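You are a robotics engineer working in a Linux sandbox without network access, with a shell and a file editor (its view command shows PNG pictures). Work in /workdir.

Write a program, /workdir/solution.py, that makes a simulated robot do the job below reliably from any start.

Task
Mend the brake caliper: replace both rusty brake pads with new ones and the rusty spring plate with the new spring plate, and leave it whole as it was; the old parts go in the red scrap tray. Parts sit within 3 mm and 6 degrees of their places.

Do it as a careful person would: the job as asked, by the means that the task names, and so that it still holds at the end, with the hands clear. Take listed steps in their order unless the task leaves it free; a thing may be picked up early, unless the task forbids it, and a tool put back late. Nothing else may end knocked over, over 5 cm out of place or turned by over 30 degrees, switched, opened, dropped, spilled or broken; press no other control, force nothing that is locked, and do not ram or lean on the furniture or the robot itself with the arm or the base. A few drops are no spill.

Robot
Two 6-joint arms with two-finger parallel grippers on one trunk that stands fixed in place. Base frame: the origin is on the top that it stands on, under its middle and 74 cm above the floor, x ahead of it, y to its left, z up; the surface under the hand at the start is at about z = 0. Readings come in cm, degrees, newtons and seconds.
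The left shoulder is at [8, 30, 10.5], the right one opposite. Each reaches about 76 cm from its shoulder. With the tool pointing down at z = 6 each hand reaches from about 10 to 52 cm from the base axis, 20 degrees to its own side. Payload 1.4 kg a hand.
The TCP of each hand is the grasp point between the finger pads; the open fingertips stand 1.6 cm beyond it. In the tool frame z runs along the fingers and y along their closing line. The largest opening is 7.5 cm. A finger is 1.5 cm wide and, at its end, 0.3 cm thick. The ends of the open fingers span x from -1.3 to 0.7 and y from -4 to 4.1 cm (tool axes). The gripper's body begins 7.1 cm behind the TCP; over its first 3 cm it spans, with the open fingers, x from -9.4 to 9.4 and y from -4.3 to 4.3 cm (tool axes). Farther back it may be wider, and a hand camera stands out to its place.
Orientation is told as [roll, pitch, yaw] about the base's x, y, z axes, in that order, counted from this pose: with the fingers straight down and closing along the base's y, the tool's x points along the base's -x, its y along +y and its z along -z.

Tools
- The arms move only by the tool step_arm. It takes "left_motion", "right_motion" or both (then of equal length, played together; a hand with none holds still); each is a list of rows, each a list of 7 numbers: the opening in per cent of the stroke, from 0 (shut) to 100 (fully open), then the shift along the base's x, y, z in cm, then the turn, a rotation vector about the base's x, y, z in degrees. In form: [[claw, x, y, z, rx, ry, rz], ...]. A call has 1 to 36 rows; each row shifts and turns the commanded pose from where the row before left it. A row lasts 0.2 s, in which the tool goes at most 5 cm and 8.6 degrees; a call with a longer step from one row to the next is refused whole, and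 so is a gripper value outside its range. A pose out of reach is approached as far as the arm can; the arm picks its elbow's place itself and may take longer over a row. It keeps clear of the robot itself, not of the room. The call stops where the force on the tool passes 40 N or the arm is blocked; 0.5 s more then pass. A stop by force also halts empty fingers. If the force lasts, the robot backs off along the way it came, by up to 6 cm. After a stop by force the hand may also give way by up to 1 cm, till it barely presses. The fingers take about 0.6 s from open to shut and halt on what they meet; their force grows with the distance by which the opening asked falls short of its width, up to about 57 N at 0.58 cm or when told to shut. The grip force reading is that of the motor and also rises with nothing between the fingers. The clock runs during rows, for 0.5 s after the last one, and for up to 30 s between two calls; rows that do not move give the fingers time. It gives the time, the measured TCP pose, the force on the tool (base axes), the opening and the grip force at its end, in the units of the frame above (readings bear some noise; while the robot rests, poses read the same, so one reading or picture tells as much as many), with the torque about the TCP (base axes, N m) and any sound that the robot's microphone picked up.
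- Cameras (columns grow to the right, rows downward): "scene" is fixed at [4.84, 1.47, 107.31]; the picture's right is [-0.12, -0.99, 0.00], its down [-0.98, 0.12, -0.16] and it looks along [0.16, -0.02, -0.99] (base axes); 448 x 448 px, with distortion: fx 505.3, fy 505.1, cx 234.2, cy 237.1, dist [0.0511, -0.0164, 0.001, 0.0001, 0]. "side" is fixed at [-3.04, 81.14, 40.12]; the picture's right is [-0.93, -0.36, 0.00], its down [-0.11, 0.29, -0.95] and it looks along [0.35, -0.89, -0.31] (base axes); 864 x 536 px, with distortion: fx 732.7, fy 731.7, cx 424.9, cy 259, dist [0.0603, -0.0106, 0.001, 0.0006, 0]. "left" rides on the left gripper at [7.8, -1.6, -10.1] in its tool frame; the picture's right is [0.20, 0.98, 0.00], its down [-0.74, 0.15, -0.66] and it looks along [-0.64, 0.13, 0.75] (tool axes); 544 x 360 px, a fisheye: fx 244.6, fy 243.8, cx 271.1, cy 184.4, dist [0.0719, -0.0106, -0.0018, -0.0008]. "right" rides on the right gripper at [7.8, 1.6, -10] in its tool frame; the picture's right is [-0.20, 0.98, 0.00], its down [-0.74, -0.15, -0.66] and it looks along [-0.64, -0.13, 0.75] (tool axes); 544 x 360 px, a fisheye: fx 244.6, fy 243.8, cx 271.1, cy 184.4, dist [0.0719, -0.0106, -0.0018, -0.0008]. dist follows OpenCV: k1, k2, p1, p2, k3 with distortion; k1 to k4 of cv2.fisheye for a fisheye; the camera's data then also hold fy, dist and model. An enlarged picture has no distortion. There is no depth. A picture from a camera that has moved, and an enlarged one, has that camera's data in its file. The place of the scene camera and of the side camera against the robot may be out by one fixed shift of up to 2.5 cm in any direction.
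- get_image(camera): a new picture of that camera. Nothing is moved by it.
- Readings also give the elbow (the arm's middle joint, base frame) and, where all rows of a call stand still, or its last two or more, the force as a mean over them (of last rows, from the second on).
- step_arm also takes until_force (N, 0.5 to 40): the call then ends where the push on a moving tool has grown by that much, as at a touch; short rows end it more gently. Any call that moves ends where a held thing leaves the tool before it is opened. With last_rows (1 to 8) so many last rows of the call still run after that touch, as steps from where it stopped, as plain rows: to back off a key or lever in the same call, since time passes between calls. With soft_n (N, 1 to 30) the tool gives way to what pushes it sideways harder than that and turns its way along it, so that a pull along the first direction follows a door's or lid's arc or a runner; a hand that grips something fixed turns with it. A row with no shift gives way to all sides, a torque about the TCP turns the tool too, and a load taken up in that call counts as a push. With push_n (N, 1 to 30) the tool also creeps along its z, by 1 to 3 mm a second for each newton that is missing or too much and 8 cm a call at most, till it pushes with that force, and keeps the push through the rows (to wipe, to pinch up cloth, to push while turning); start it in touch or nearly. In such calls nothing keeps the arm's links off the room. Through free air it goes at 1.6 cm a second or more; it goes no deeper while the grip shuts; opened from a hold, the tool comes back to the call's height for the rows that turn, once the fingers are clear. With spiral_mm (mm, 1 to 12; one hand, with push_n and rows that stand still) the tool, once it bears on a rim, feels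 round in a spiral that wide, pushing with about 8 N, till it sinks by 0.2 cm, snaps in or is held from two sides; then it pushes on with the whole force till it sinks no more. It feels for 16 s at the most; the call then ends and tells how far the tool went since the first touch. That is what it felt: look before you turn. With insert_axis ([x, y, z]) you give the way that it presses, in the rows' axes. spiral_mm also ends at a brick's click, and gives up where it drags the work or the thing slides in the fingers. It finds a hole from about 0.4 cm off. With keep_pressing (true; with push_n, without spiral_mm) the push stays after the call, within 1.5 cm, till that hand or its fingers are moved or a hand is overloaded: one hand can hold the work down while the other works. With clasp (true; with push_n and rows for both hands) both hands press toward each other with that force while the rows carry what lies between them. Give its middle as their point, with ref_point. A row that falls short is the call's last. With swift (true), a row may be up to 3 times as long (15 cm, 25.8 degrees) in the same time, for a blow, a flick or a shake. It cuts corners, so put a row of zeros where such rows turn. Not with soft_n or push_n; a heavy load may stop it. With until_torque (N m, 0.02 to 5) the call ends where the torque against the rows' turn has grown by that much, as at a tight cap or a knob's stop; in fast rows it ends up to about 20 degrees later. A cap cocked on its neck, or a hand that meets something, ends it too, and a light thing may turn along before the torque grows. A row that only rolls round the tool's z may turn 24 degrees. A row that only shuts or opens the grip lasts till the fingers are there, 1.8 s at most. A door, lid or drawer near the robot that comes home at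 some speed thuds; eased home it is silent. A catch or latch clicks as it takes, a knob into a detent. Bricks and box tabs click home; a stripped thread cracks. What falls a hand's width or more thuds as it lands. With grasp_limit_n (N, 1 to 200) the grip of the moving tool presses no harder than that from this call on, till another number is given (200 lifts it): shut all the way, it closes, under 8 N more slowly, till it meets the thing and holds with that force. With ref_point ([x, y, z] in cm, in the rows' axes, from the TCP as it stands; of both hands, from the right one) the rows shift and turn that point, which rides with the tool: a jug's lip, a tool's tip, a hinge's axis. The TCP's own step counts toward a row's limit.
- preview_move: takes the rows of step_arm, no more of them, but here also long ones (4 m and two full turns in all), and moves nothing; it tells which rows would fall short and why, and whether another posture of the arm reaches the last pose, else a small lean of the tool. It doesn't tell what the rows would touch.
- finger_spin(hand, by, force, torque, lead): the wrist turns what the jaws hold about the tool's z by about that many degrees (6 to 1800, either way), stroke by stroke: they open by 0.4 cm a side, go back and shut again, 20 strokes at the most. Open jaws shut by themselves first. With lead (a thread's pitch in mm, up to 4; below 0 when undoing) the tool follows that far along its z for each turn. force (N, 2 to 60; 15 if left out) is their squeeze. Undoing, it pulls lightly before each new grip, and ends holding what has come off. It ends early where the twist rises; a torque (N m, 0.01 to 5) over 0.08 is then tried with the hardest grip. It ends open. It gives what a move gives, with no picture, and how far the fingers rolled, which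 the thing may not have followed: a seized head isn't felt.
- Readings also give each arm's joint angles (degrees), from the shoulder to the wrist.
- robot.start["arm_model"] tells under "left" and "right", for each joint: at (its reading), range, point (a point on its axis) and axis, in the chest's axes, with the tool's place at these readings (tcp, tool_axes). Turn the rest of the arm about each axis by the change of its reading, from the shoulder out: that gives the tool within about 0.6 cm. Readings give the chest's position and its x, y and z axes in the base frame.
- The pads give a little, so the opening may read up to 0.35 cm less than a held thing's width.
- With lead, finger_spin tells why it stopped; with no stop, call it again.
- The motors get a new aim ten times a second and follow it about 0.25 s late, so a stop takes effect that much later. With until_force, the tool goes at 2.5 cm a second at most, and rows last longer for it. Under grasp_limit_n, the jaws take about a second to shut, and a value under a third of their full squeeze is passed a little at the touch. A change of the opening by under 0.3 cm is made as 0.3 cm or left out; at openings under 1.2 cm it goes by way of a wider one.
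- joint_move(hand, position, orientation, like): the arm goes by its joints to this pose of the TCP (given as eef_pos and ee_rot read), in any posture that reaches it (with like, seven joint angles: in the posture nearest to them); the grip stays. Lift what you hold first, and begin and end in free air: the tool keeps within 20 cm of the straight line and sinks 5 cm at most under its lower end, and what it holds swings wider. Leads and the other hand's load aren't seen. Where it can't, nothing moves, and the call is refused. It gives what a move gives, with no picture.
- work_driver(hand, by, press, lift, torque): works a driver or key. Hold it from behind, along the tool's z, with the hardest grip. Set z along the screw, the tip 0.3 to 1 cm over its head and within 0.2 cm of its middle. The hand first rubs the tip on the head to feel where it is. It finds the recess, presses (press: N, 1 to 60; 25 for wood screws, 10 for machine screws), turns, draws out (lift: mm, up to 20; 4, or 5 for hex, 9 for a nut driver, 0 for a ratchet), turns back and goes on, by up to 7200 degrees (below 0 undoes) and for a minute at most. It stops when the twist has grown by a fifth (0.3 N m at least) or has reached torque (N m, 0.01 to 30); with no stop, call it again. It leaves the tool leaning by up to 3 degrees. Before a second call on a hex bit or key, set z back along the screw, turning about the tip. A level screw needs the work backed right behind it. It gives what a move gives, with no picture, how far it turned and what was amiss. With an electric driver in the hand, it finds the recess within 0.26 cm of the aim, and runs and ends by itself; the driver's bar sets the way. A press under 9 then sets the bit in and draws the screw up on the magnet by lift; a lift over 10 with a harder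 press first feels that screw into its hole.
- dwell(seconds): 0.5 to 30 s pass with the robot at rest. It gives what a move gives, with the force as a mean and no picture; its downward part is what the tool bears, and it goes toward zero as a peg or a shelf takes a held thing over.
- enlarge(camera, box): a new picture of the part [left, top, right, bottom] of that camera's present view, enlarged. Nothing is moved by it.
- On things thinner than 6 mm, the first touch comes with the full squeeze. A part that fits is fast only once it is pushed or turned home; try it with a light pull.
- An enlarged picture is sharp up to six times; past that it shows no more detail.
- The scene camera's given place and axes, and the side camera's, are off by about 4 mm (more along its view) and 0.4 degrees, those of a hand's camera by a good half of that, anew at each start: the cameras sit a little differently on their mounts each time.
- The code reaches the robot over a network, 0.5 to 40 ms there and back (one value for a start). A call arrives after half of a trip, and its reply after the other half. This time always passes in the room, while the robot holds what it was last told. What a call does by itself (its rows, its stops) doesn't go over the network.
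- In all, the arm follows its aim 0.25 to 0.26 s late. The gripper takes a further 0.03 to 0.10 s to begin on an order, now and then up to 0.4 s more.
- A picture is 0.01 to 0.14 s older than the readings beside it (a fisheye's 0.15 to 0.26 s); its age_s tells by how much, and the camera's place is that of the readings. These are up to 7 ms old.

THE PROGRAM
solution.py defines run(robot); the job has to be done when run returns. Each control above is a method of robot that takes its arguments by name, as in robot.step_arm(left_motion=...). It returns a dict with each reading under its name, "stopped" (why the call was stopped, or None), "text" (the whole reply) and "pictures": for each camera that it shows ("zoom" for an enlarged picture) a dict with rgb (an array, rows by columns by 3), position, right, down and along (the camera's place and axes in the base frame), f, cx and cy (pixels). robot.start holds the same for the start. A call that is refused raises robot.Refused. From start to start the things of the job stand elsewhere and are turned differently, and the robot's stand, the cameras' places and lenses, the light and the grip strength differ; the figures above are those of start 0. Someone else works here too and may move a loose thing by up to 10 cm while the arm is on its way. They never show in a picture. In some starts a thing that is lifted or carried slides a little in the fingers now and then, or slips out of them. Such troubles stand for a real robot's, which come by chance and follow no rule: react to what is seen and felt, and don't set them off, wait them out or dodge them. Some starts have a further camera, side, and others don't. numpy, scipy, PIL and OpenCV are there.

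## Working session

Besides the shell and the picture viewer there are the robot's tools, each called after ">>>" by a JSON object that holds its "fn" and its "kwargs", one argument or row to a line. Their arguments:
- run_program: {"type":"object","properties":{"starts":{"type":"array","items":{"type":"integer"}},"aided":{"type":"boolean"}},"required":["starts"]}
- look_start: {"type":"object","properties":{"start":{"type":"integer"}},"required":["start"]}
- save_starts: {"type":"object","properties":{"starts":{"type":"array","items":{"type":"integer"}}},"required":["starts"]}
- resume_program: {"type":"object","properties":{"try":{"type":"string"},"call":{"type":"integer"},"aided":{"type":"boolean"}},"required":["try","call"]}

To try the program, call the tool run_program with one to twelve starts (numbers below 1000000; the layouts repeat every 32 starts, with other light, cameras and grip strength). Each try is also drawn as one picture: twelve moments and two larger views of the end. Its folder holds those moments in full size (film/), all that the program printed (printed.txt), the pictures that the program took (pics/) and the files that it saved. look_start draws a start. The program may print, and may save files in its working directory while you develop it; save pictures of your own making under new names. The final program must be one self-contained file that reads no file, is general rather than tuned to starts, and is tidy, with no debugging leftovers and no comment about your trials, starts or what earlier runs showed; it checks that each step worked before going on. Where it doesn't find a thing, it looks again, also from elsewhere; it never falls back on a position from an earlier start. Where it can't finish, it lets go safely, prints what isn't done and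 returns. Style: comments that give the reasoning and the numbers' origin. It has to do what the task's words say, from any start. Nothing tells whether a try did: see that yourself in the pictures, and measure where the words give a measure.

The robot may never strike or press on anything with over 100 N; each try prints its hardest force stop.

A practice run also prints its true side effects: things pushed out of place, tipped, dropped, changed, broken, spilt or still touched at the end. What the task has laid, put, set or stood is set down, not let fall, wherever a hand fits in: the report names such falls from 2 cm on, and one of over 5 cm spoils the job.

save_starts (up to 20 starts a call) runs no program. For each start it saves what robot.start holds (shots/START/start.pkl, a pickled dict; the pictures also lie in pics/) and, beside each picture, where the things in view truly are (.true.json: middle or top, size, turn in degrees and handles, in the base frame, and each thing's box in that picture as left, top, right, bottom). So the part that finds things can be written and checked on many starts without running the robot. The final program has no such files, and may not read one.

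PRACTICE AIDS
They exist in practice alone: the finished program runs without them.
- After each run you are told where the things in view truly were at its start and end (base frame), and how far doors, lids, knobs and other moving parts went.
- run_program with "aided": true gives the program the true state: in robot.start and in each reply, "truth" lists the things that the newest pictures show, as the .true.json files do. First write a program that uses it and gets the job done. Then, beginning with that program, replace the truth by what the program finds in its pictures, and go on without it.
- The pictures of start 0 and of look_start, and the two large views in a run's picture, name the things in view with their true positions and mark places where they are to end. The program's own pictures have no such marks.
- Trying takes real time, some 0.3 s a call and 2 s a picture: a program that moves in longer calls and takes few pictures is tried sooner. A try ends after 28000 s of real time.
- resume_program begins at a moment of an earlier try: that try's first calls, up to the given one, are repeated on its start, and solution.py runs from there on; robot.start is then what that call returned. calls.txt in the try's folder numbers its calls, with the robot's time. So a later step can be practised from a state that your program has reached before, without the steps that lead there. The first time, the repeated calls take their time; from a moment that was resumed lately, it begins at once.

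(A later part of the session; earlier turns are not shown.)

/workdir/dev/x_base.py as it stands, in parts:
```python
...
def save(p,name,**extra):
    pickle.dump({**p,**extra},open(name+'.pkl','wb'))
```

```bash
cd /workdir && cat src/j_hand.py && sed -n 1,176p src/i_hunt.py | head -190
```

```text
# ---------------------------------------------------------------------------
# Taking hold, setting down and letting go
# ---------------------------------------------------------------------------

def first(options, what):
    for option in options:
        return option
    raise Trouble(f"there is no room to {what}")


def parting(T, width):
    """The opening that lets a thing go; where it lies on the lower finger, it has to fall past that."""
    return STROKE if abs(T[2, 1]) > 0.45 else min(width + 1.5, STROKE)


def landing(T, width):
    """The tool's pose T, lifted as far as keeps the hand off the bench when it lets go."""
    return move(z=max(0.15 - apply(T, hand_points(parting(T, width)))[:, 2].min(), 0.05)) @ T


class Hand(Eyes):
    def __init__(self, robot, side, bench):
        super().__init__(robot, side, bench)
        self.tried = []  # the tool's poses at makeshift grasps so far, so that a failed one is not repeated

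    def at(self, T):
        """The tool's pose that has the held thing at T."""
        return T @ inv(self.plan.grip)

    def held_pose(self):
        return self.arm.T @ self.plan.grip

    def close_on(self, part, grasp, way):
        """Come in to a grasp from the shift 'way' off it, and shut."""
        arm, goal = self.arm, part.T @ grasp.T
        arm.settle(pose(way) @ goal, 0.12)
        if not arm.push(arm.T, goal[:3, 3] - arm.T[:3, 3], 1.5, 0.4):
            raise Trouble(f"the fingers met something at the {part.name}")
        arm.jaws(0)
        if not max(grasp.thickness - 0.35, EMPTY) < arm.width < grasp.thickness + 0.15:  # the finger pads give a little
            arm.jaws(grasp.opening)
            raise Trouble(f"the fingers missed the {part.name}")
        # Shutting centres the part and lays its faces on the fingers; the rest of the miss stays.
        off = gap(np.eye(4), inv(arm.T) @ goal) * (1, 0, 1, 0, 1, 0)
        self.plan.held, self.plan.grip = part, twist(off) @ turn(z=grasp.askew) @ inv(grasp.T)
        arm.burden = part.weight, apply(self.plan.grip, part.shape.middle)
        part.trail.append(part.T)
        part.put(self.held_pose())

    def let_go(self, opening, way):
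        """Open and draw back by the shift 'way'."""
        self.plan.held, self.arm.burden = None, (0.0, np.zeros(3))
        self.arm.jaws(opening)
        self.arm.glide(self.plan.eased(pose(way) @ self.arm.T))

    def lift(self, least=0.0):
        """Take the hand and its load out from among the things, upward or at the slant that frees them best."""
        arm, start, obstacles = self.arm, self.arm.T, self.plan.obstacles()
        P = apply(start, self.plan.moving(arm.width, self.plan.load()))

        def room(shift):
            return distance(P + shift, obstacles, 1.0)

        ways = [UP] + [unit(rot((0, 0, yaw)) @ (slant, 0, 1)) for slant in (0.4, 1, 2) for yaw in range(0, 360, 45)]
        way = max(ways, key=lambda w: sum(min(room(k * w), 0.1) for k in (0.5, 1, 2, 3, 5)) + 3 * w[2])
        length = next((k for k in np.arange(least, 9, 0.5) if room(k * way) > 0.7), 9)
        # Feel for a catch at each step. Where the wrist must tip, it does so in the plane of the caliper's pads.
        for k in np.linspace(0, length, int(np.ceil(length / 0.8)) + 1)[1:]:
            goal = self.plan.eased(pose(k * way) @ start, axis=self.caliper.T[:3, 0])
            arm.play([arm.angles(goal)])
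            if gap(arm.T, goal)[:3] @ way > (0.3 if arm.force @ way < -15 else 0.7):
                raise Trouble("the hand is caught")

    # -- taking a part from wherever it lies

    def can_take(self, part, T, grasp, margin=3, room=0.3):
        """Whether the hand gets to a grasp of the part at pose T and can shut, and brushes nothing on the way."""
        goal = T @ grasp.T
        if goal[2, 2] > -0.4 or apply(goal, hand_points(grasp.opening))[:, 2].min() < 0:
            return False
        way = [pose(k * free_side(goal)) @ goal for k in (0, 1.3, 2.6)]
        for M, width in [(goal @ turn(z=-grasp.askew), grasp.thickness + 0.2)] + [(M, grasp.opening) for M in way]:
            if min(distance(apply(M, hand_points(width)), [(part.shape, T)], 1),
                   distance(apply(T, part.points), hand_shapes(M, width), 1)) < 0.03:
                return False
        return (self.plan.allows(way, grasp.opening, [part], room=room, margin=margin)
                and self.plan.allows([goal], grasp.thickness, [part], room=0.05, margin=margin))

    def holds(self, part, T, wanted, margin=3, room=0.3):
        """Those of the grasps by which the part can be taken from pose T, each with the twin of T that it needs."""
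        return ((T @ M, g) for g in wanted for M in part.twins if self.can_take(part, T @ M, g, margin, room))

    def handhold(self, part, wanted):
        """A wanted grasp, or else the one that leads to the handiest way of setting the part down."""
        for option in itertools.chain(self.holds(part, part.T, wanted, room=1.5), self.holds(part, part.T, wanted)):
            return option

        def flaw(option):
            """The hand should point down and have its fingers level, both now and with the part upright."""
            goal, grasp = option[0] @ option[1].T, option[1]
            again = sum(np.abs(goal - T).max() < 0.7 for T in self.tried)
            return grasp.flaw + again + goal[2, 2] + 0.5 * abs(goal[2, 1]) + 0.7 * grasp.T[2, 2]

        options = sorted(((part.T @ twin, grasp) for twin in part.twins for grasp in part.makeshift), key=flaw)
        free = []
        for room in (0.3, 0.1):
            free += itertools.islice((o for o in options if self.can_take(part, *o, room=room)), 30)
        onward = ((T, grasp) for lay in part.lays for T, grasp in free
                  if any(self.places(part, inv(grasp.T), grasp.thickness, lay, wanted)))
        T, grasp = first(itertools.chain(onward, free), f"reach the {part.name}")
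        self.tried.append(T @ grasp.T)
        return T, grasp

    def pick(self, part, wanted):
        T, grasp = self.handhold(part, wanted)
        side, self.arm.opening = free_side(T @ grasp.T), grasp.opening
        part.put(T, part.carrier)
        self.plan.go(self.plan.eased(pose(4.5 * side) @ T @ grasp.T))
        if not self.sight(part, 1.0):
            raise Trouble(f"the {part.name} is not where it was")
        self.close_on(part, grasp, 2.6 * side)
        self.lift(3)

    # -- setting down

    def clearings(self, part):
        """Bare places within easy reach; the best, with room around and beyond them for the hand, come first."""
        base, share, obstacles = self.arm.real.base[:2], mean_over(self.bare, 13), self.plan.obstacles(part)

        def merit(p):
            bare = 20 * share[cell_of(p)] + 12 * share[cell_of(p + 11 * unit(p - base))]
            return bare + distance(np.array([(*p, 1)]), obstacles, 11) - 0.05 * norm(p - self.caliper.T[:2, 3])

        spots = [p for p in GRID[::6, ::6].reshape(-1, 2) if abs(norm(p - base) - 30) < 6 and share[cell_of(p)] > 0.75]
        return sorted(spots, key=merit, reverse=True)

    def places(self, part, grip, width, lay, wanted):
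        """Where the part, held so, can be laid in that way, or just as it is, and then be taken by a wanted grasp.

        Each place is its pose as it is let go and as it comes to lie.
        """
        start, end = part.lay(*lay) if lay else [centred(part.shape, tool((0, 0, 0), 0, 10) @ grip)] * 2
        goal = landing(start @ inv(grip), width)
        if goal[2, 2] > -0.4 or (goal @ grip)[2, 3] > start[2, 3] + 0.8:
            return
        if wanted and lay[0]:  # from another resting pose, the next grasp has to be one that sets it upright
            wanted = [grasp for grasp in part.makeshift if grasp.T[2, 2] < -0.45 and grasp.flaw < 0.2]
        load = apply(grip, part.points)
        for spot in self.clearings(part)[:16]:
            facing = self.plan.bearing(spot) - np.degrees(np.arctan2(-goal[1, 0], -goal[0, 0]))
            for more in (0, 30, -30, 60, -60, 90, -90, 120, -120, 150, -150, 180):
                M = flat(*spot, facing + more)
                # With some reach to spare, as things never come to lie just as planned.
                if (self.plan.allows([move(z=z) @ M @ goal for z in (0.3, 3)], width + 2.5, [part], load, margin=6)
                        and (not wanted or any(self.holds(part, M @ end, wanted, margin=8)))):
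                    yield M @ start, M @ end

    def set_down(self, start, end, carrier=None):
        """From above, lower the held part to pose 'start' and let go; it is to come to lie at 'end'."""
        arm, part = self.arm, self.plan.held
        self.sight_held()
        goal = landing(self.at(start), arm.width)
        arm.settle(move(z=1.2) @ goal, 0.2)
        if not arm.leans():
            arm.push(move(z=1.2) @ goal, -1.2 * UP, 0.6, 0.4)
        part.put(end, carrier)
        self.let_go(parting(goal, arm.width), 3.5 * free_side(goal) + 1.5 * UP)
        if not self.sight(part, 1.8):
            raise Trouble(f"the {part.name} did not stay where it was put")

    def lay_down(self, wanted=()):
        """Set the held part on the bench: ready for a wanted grasp, else in any resting pose, else anyhow."""
        part, plan = self.plan.held, self.plan
        ways = [(lay, after) for after in (wanted, ()) for lay in part.lays] + [(None, ())]
        start, end = first((place for way in ways for place in self.places(part, plan.grip, self.arm.width, *way)),
                           f"lay the {part.name} down")
        plan.go(move(z=3) @ landing(self.at(start), self.arm.width))
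        self.set_down(start, end)


# ---------------------------------------------------------------------------
# Searching several pictures at once, for a part that may lie anyhow
# ---------------------------------------------------------------------------

# How pale and how rich each material's hue comes out in the pictures, as shares of that in TINTS.
PALEST, RICHEST = np.array([(0, 0), (0.55, 0.9), (0.25, 0.65), (0.45, 0.9), (0.72, 1.15),
                            (0, 0), (0, 0), (0.55, 1.25), (0.55, 1)], np.float32).T


def grown(mask, radius):
    return cv2.dilate(mask.astype(np.uint8), np.ones((2 * int(radius) + 1,) * 2, np.uint8)) > 0


class Clues:
    """What each pixel says, from -1 to 1, for a material being there that the known things do not explain.

    Only what is above the cells of 'ground' counts; against the clutter beyond them, only colours do.
    """

    def __init__(self, pic, known, spot, ground):
        self.pic, self.known, self.scale = pic, known, pic.f[0] / norm(spot - pic.T[:3, 3])
        uv = np.stack(np.meshgrid(np.arange(pic.w), np.arange(pic.h)), -1)
        rays, (h, w) = pic.rays(uv[::2, ::2]), uv.shape[:2]
        depth, stuff, _ = cast([(shape, inv(pic.T) @ T) for shape, T in known], rays.reshape(-1, 3))
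        depth, stuff, steep = (a.reshape(rays.shape[:2]).repeat(2, 0).repeat(2, 1)[:h, :w]
                               for a in (depth, stuff, -rays @ pic.T[2, :3]))
        bench, inside = np.isinf(depth), pic.inside(uv) & (steep > 0.3)
        backed = ground[cell_of(pic.on_level(uv, 0))] | ~bench
        inside &= backed | ground[cell_of(pic.on_level(uv, PAD_HEIGHT))]
        self.depth = np.minimum(depth, pic.T[2, 3] / np.maximum(steep, 0.3)) * inside
        image = pic.features(max(0.7, 0.03 * self.scale))
        plain = image[bench & inside & backed]
        look = image - (np.median(plain, axis=0) if len(plain) > 3000 else TINTS[GREY])
        light, hue = look[..., 0], look[..., 1:]
        # How far each pixel's hue is from each material's, which glare washes out; and from those expected near it.
        own, glare = TINTS[:, 1:], np.interp(light, (0, 0.25), (1, 0.55))[..., None]
        strength = np.clip(hue @ own.T / ((own ** 2).sum(1) + 1e-6), glare * PALEST, RICHEST)
        off = np.linalg.norm(hue[:, :, None] - strength[..., None] * own, axis=-1).transpose(2, 0, 1)
        near = np.array([grown(stuff == k, 1 + 0.25 * self.scale) for k in range(len(TINTS))])
        self.says = np.clip((np.where(near, off, 0.3).min(0) - off) / 0.12, -1, 1).astype(np.float32)
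        # Steel has the bench's hue, but stands out from it in small bright and dark patches.
        size = 2 * int(1.5 * self.scale) + 1
        even = cv2.medianBlur(np.clip(128 + 60 * light, 0, 255).astype(np.uint8), size) / 60 - 128 / 60
        stands_out = np.clip(np.abs(light - even) / 0.1 - 1, -0.7, 1)
        self.says[STEEL] = np.minimum(self.says[STEEL] + stands_out * ~grown(~bench, 0.25 * self.scale), 1)
        self.says[BLACK] = np.minimum(np.clip((-light - 0.5) / 0.25, -1, 1), ~near[BLACK])
        self.says = np.clip(self.says, -1, 1) * inside
        self.says[[GREY, STEEL, BLACK]] *= backed

    def maps(self, blur):
        return np.array([cv2.GaussianBlur(says, (0, 0), blur * self.scale) for says in self.says])

    def weigh(self, maps, skin, R, p):
        """For many poses at once: what the pixels say that a part's faces would cover."""
        (P, normals, stuff), pic = skin, self.pic
        R, p = (pic.T[:3, :3].T @ R).astype(np.float32), apply(inv(pic.T), p).astype(np.float32)
        X, normals = P @ R.transpose(0, 2, 1) + p[:, None], normals @ R.transpose(0, 2, 1)
        far = np.linalg.norm(X, axis=-1)
        u, v = np.clip(np.round(pic.pixels(X)), 0, (pic.w - 1, pic.h - 1)).astype(int).transpose(2, 0, 1)
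        facing = np.maximum(-(normals * X).sum(-1) / far, 0)
        return (facing * (far < self.depth[v, u] + 0.3) * maps[stuff, v, u]).mean(1)

    def guesses(self, skin, R):
        """Places for a part at each turn R: one of its points on a pixel of its material, near the surface there."""
        P, _, stuff = skin
        k, found = CHANCE.integers(len(P), size=len(R)), np.full((len(R), 3), np.inf)
        for material in set(stuff):
            (v, u), chosen = np.nonzero(self.says[material] > 0.6), stuff[k] == material
            if len(u):
                i = CHANCE.integers(len(u), size=chosen.sum())
                far = self.depth[v[i], u[i]] - CHANCE.exponential(2.0, len(i))
                found[chosen] = apply(self.pic.T, self.pic.rays(np.c_[u[i], v[i]]) * far[:, None])
        return found - (R @ P[k, :, None])[..., 0]


def unlike(order, R, p, apart, count):
    """The first poses in that order that lie apart from all before them; a turn counts at a radius of 3 cm."""
    marks, kept = np.c_[p, 2 * R.reshape(-1, 9)], []
    for k in order:
        if not kept or np.linalg.norm(marks[kept] - marks[k], axis=1).min() > apart:
            kept.append(k)
            if len(kept) == count:
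                break
    return kept


class Hunt:
    """The search for a part's pose in the clues of several pictures."""

    def __init__(self, looks, part):
        self.looks, self.part, self.middle, self.maps = looks, part, pose(part.shape.middle), {}
        P, normals, stuff = part.shape.skin(260)
        self.skin = (P - part.shape.middle).astype(np.float32), normals.astype(np.float32), stuff

    def weigh(self, R, p, blur):
        """How well the colours suit the part at these turns and middles; about 0.2 where all of them do."""
        if blur not in self.maps:
            self.maps[blur] = [look.maps(blur) for look in self.looks]
        says = [look.weigh(maps, self.skin, R, p) for look, maps in zip(self.looks, self.maps[blur])]
        sunk = np.maximum(-(R[:, 2] @ self.skin[0].T + p[:, 2:]).min(1) - 0.2, 0)  # into the bench
        return np.mean(says, 0) - 0.05 * sunk

    def by_colour(self, spot, reach):
        """Poses within reach of a spot that suit the colours, the best first.

        Many guesses are shaken at random, ever more finely, and the worse ones dropped as they go.
        """
        rests, count = np.array(self.part.rests)[:, :3, :3], 12000 * len(self.looks)
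        R = Rotation.from_quat(CHANCE.normal(size=(count, 4))).as_matrix()
        level = Rotation.from_rotvec(np.outer(CHANCE.uniform(0, 2 * np.pi, count // 2), UP)).as_matrix()
        R[::2] = level @ CHANCE.choice(rests, count // 2)
        p = np.vstack([look.guesses(self.skin, some) for look, some in zip(self.looks, np.split(R, len(self.looks)))])
        keep = CHANCE.permutation(np.flatnonzero(np.linalg.norm(p[:, :2] - spot[:2], axis=1) < reach))[:8000]
        if not len(keep):
            return []
        R, p = R[keep], p[keep]
        for blur, survivors, shakes in [(0.5, 500, 12), (0.3, 150, 25), (0.15, 50, 40), (0.07, 20, 50)]:
            score = self.weigh(R, p, blur)
            keep = unlike(np.argsort(-score), R, p, 1.5 if survivors < 200 else 0.8, survivors)
            R, p, score = R[keep], p[keep], score[keep]
            for _ in range(shakes):
                step = CHANCE.normal(size=(2, len(p), 3)) * CHANCE.exponential(blur, (2, len(p), 1))
                R2, p2 = Rotation.from_rotvec(step[0] / 3).as_matrix() @ R, p + step[1]
                new = self.weigh(R2, p2, blur)
                better = new > score
                R[better], p[better], score[better] = R2[better], p2[better], new[better]
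        return [pose(p[k], R[k]) @ inv(self.middle) for k in unlike(np.argsort(-score), R, p, 1.5, 8)]

    def by_edges(self, T):
        """The share of the part's edges that the pictures show, and its pose, after fits to all of them in turn.

        Any straight edge suits a part of the outline, so the share is cut where the colours speak against the pose.
        """
        spread, fits = doubt([0.5] * 3 + [8] * 3, self.middle), []
        sway = doubt([0.12] * 3 + [0.4] * 3, self.middle)  # by which the arm's calibration errs from view to view
        for slack, look in itertools.product((0.7, 0.3), self.looks):
            fits.append(Fit(look.pic, self.part.shape, T, look.known, slack, spread + sway))
            T, spread = fits[-1].T, fits[-1].spread
        # Some edges suit by chance, so a pose that shows only a few counts for less, and in one picture for nothing.
        last = fits[-len(self.looks):]
        share = sum(fit.score * fit.count for fit in last) / (sum(fit.count for fit in last) + 40)
        P = apply(T, self.part.points)
        share *= sum(look.pic.inside(look.pic.project(P)).mean() > 0.5 for look in self.looks) > 1
        for shape, M in self.looks[0].known:  # the other of a pair is not the one sought
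            if shape is self.part.shape and (shape.distance(apply(inv(M), P)) < 0.15).mean() > 0.6:
                share = 0.0
        colour = self.weigh(T[None, :3, :3], (T @ self.middle)[None, :3, 3], 0.07)[0]
        if self.part.shape is NEW_SPRING and T[2, 3] > DISC_TOP:  # on the caliper it mirrors the colours around it
            colour += 0.03
        return share * np.interp(colour, (-0.05, 0, 0.05), (0.3, 0.8, 1)), T

    def best(self, spot, likely, perch):
        """The score and pose of the best fit near a spot: at one of the likely poses, on a raised place, or anyhow."""
        shape, hunted = self.part.shape, self.by_colour(spot, 10)
        found = [self.by_edges(T) for T in likely + hunted]
        # On the bench the part lies level. On a perch it may lean, and its colour is lost among the others there.
        places = [apply(T, shape.middle) for T in hunted[:1]] + [spot]
        sweeps = [(look, p, 0, [1, 1, 0.5, 3, 3, 6]) for look, p in zip(self.looks, places)]
        if norm(perch[:2] - spot[:2]) < 7:
            sweeps += [(look, perch, perch[2], [1, 1, 1, 8, 8, 8]) for look in self.looks]
        for look, p, level, prior in sweeps:
            if max(score for score, _ in found) < 0.5:
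                rests = [move(z=level) @ rest for rest in self.part.rests]
                fit = sweep(look.pic, shape, rests, 360, p[:2], look.known, 5, prior)
                found += [self.by_edges(fit.T)] if fit else []
        # A fit often ends beside the right pose, or with the part the wrong way round.
        for k in range(60):
            found.sort(key=lambda f: -f[0])
            if found[0][0] > 0.5 and k > 5:
                break
            over = turn(*90 * CHANCE.integers(1, 4) * CHANCE.choice(np.eye(3))) if k % 2 else np.eye(4)
            shaken = twist(CHANCE.normal(size=6) * np.r_[0.15 * (shape.high - shape.low), 7, 7, 7]) @ over
            found.append(self.by_edges(found[k // 2 % 3][1] @ self.middle @ shaken @ inv(self.middle)))
        return max(found, key=lambda f: f[0])
```

```bash
cd /workdir && python3 - <<'E'
from PIL import Image, ImageDraw
import glob, os
def mont(files, labels, out, cols, size):
    rows=(len(files)+cols-1)//cols
    W=Image.new('RGB',(size*cols,size*rows))
    for j,(f,l) in enumerate(zip(files,labels)):
        im=Image.open(f).convert('RGB'); im.thumbnail((size,size),Image.LANCZOS)
        ImageDraw.Draw(im).text((3,3),l,fill=(255,255,0))
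        W.paste(im,((j%cols)*size,(j//cols)*size))
    W.save(out)
ds=sorted(glob.glob('runs/043_start*'))
fs=[sorted(glob.glob(d+'/pics/*.png'))[-1] for d in ds]
mont(fs,[d[-3:] for d in ds],'dev/ends043.png',4,340)
for s in (361,355):
    fs=[f for f in sorted(glob.glob(f'runs/043_start{s}/pics/*.png')) if not os.path.basename(f).startswith('000')]
    print(s,len(fs))
    mont(fs,[os.path.basename(f)[:-4] for f in fs],f'dev/all{s}.png',11,150)
E
```

```text
361 87
355 78
```

View /workdir/dev/ends043.png

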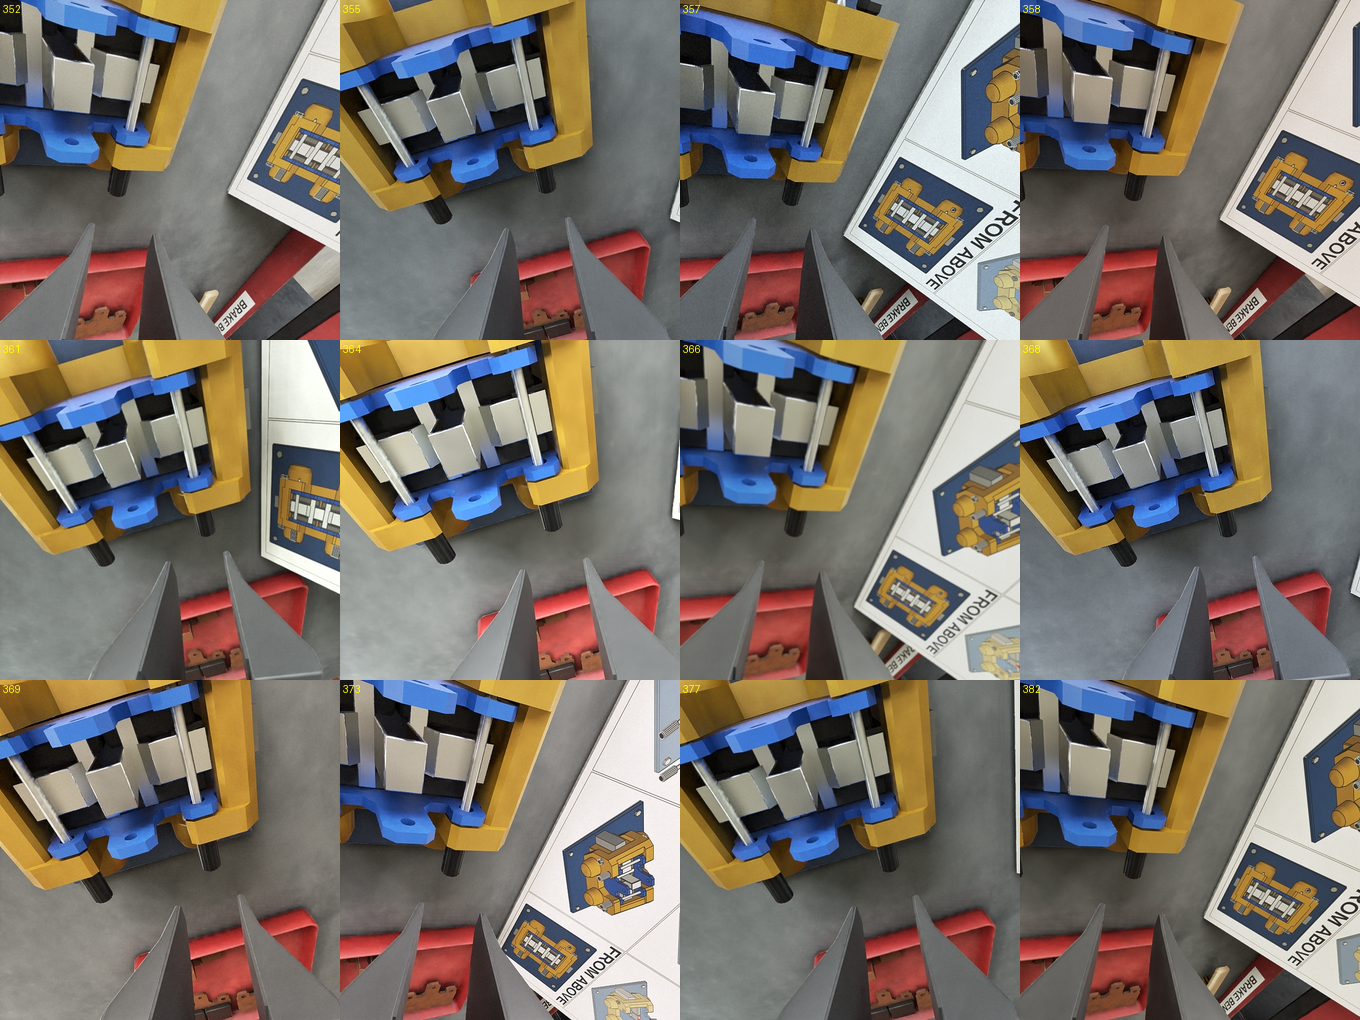

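View /workdir/dev/all361.png

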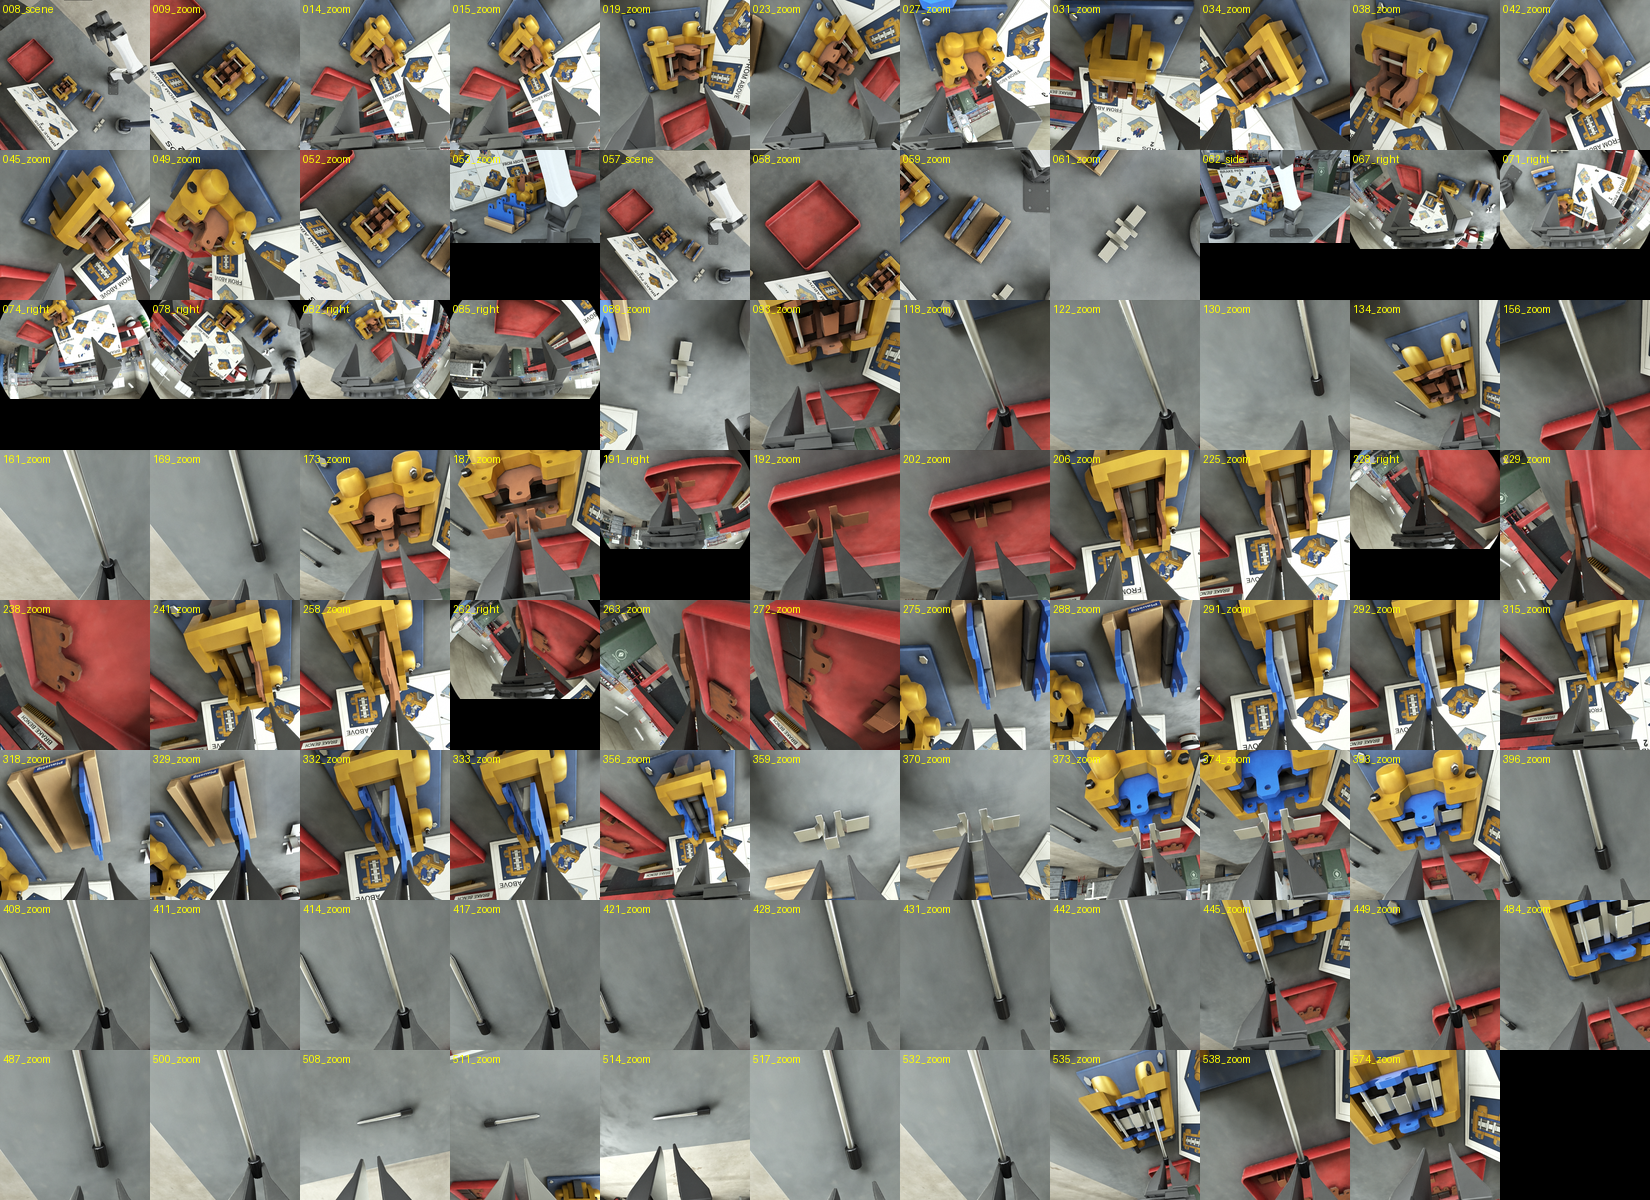

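View /workdir/dev/all355.png

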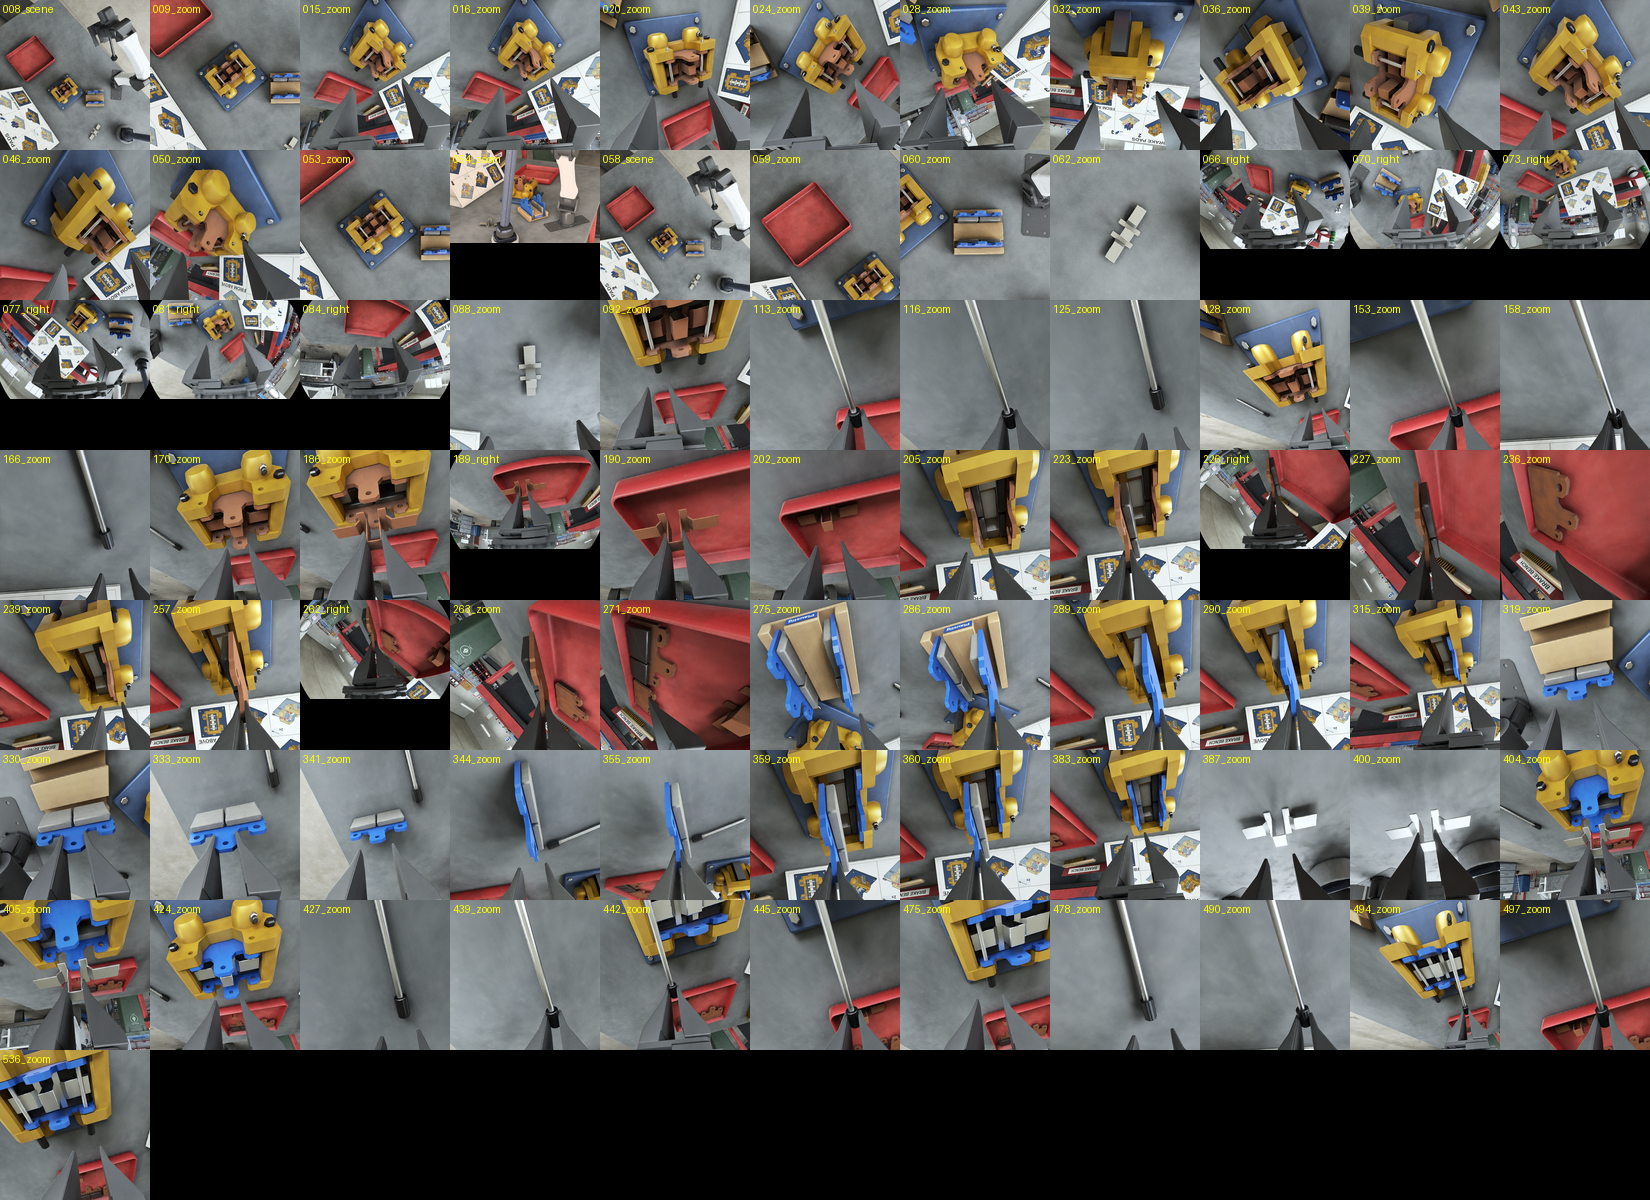

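```bash
cd /workdir && python3 - <<'E'
from PIL import Image, ImageDraw
import glob, os
# the pictures from the first pin on, one start to two rows
ds=[d for d in sorted(glob.glob('runs/043_start*')) if d[-3:] not in ('355','361')]
for d in sorted(glob.glob('runs/043_start*')):
    fs=[os.path.basename(f) for f in sorted(glob.glob(d+'/pics/*.png')) if not os.path.basename(f).startswith('000')]
    hand=[i for i,f in enumerate(fs) if 'right' in f or 'left' in f]
    first_tray=hand[-3]
    print(d[-3:], 'pictures', len(fs), 'from first look into tray on:', len(fs)-first_tray, 'whole hand pictures', len(hand), [fs[i][:3] for i in hand[-4:]])
for part,name in ((ds[:5],'a'),(ds[5:],'b')):
    size,cols=72,27
    W=Image.new('RGB',(size*cols,(size*2+6)*len(part)))
    for r,d in enumerate(part):
        fs=[f for f in sorted(glob.glob(d+'/pics/*.png'))][-54:]
        for j,f in enumerate(fs):
            im=Image.open(f).convert('RGB'); im.thumbnail((size,size),Image.LANCZOS)
            ImageDraw.Draw(im).text((1,1),(d[-3:]+' ' if j==0 else '')+os.path.basename(f)[:3],fill=(255,255,0))
            W.paste(im,((j%cols)*size,r*(2*size+6)+(j//cols)*size))
    W.save(f'dev/seq043{name}.png')
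E
```

```text
352 pictures 77 from first look into tray on: 38 whole hand pictures 10 ['089', '196', '229', '265']
355 pictures 78 from first look into tray on: 42 whole hand pictures 9 ['084', '189', '226', '262']
357 pictures 75 from first look into tray on: 38 whole hand pictures 9 ['084', '196', '229', '264']
358 pictures 84 from first look into tray on: 38 whole hand pictures 10 ['094', '201', '234', '269']
361 pictures 87 from first look into tray on: 50 whole hand pictures 9 ['085', '191', '228', '262']
364 pictures 76 from first look into tray on: 38 whole hand pictures 9 ['084', '192', '226', '260']
366 pictures 77 from first look into tray on: 38 whole hand pictures 9 ['087', '193', '227', '262']
368 pictures 76 from first look into tray on: 38 whole hand pictures 9 ['084', '196', '228', '261']
369 pictures 74 from first look into tray on: 38 whole hand pictures 9 ['083', '195', '230', '266']
373 pictures 76 from first look into tray on: 38 whole hand pictures 9 ['085', '196', '231', '264']
377 pictures 79 from first look into tray on: 42 whole hand pictures 9 ['085', '187', '220', '254']
382 pictures 75 from first look into tray on: 38 whole hand pictures 9 ['086', '196', '230', '267']
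```

View /workdir/dev/seq043a.png

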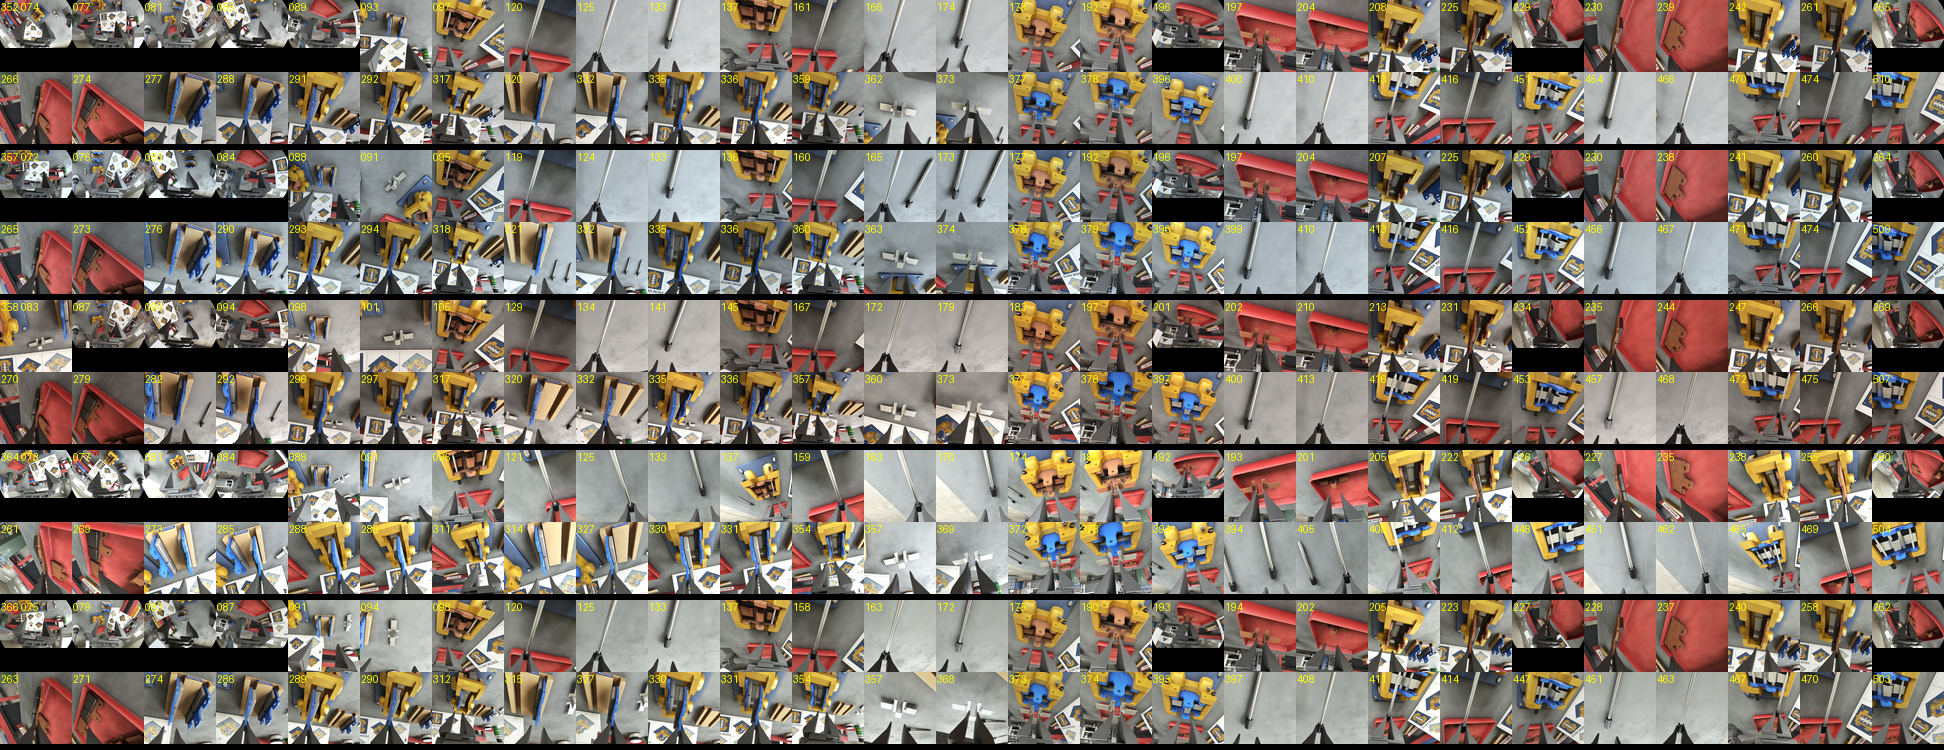

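View /workdir/dev/seq043b.png

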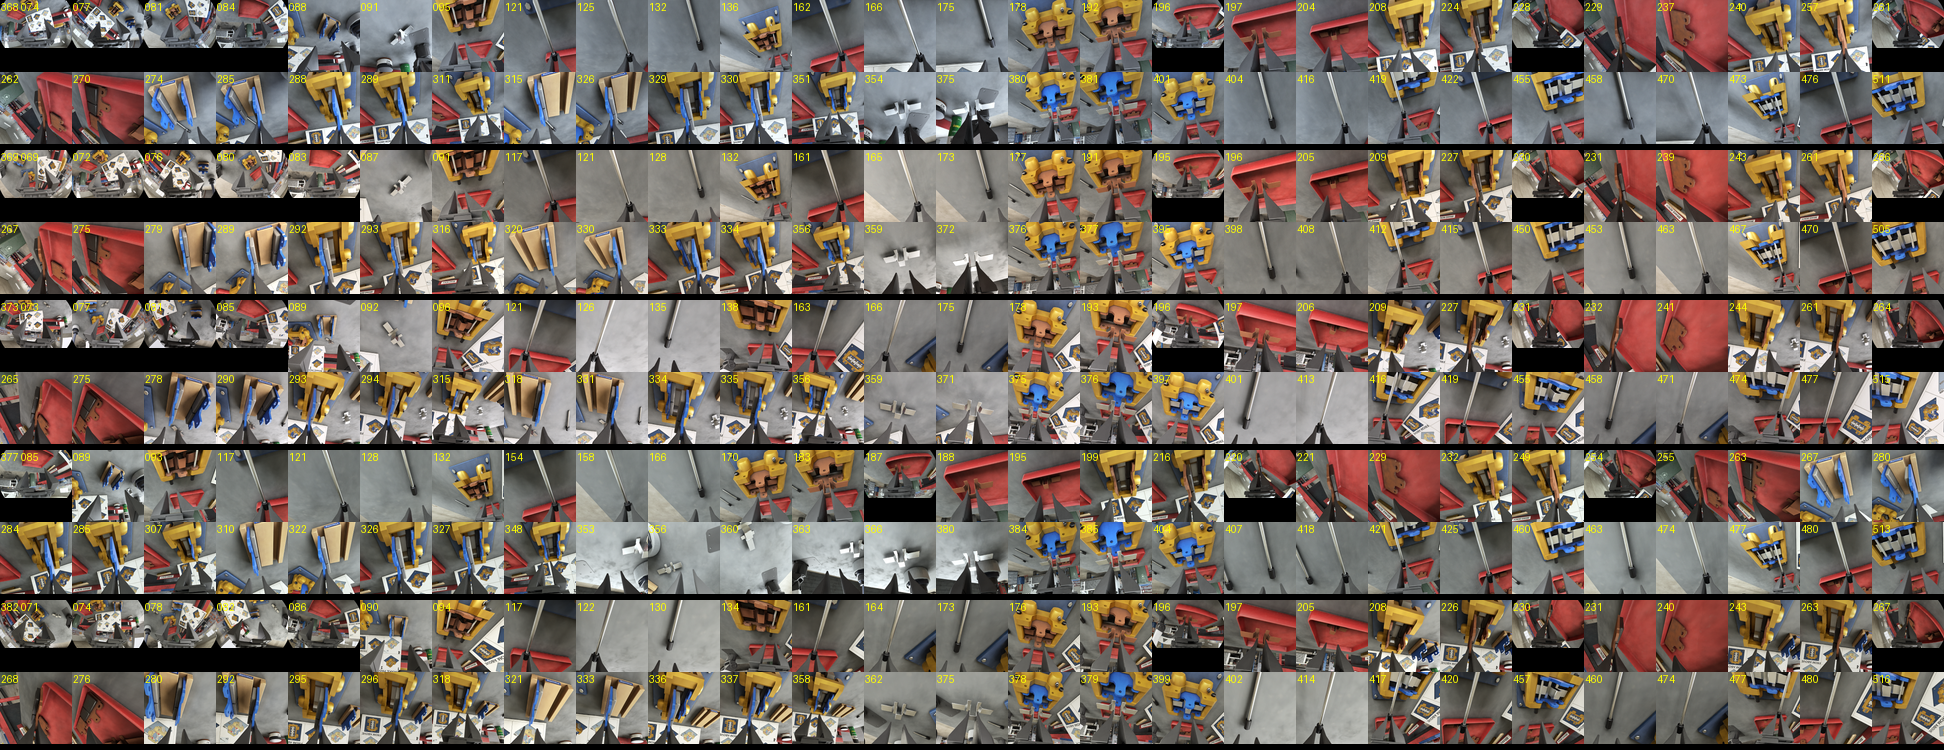

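View /workdir/runs/043_start369/film.png

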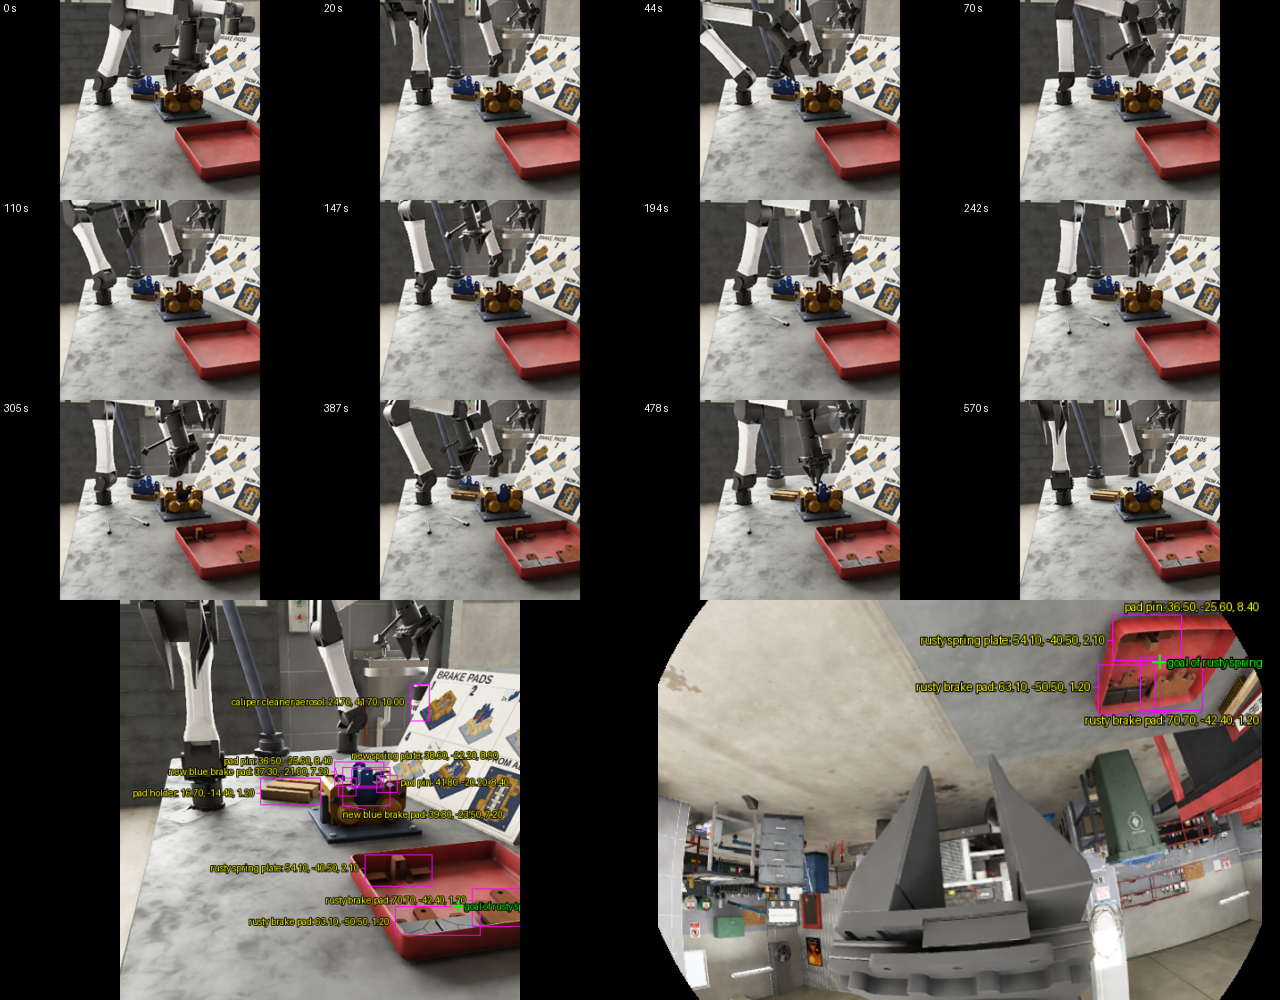

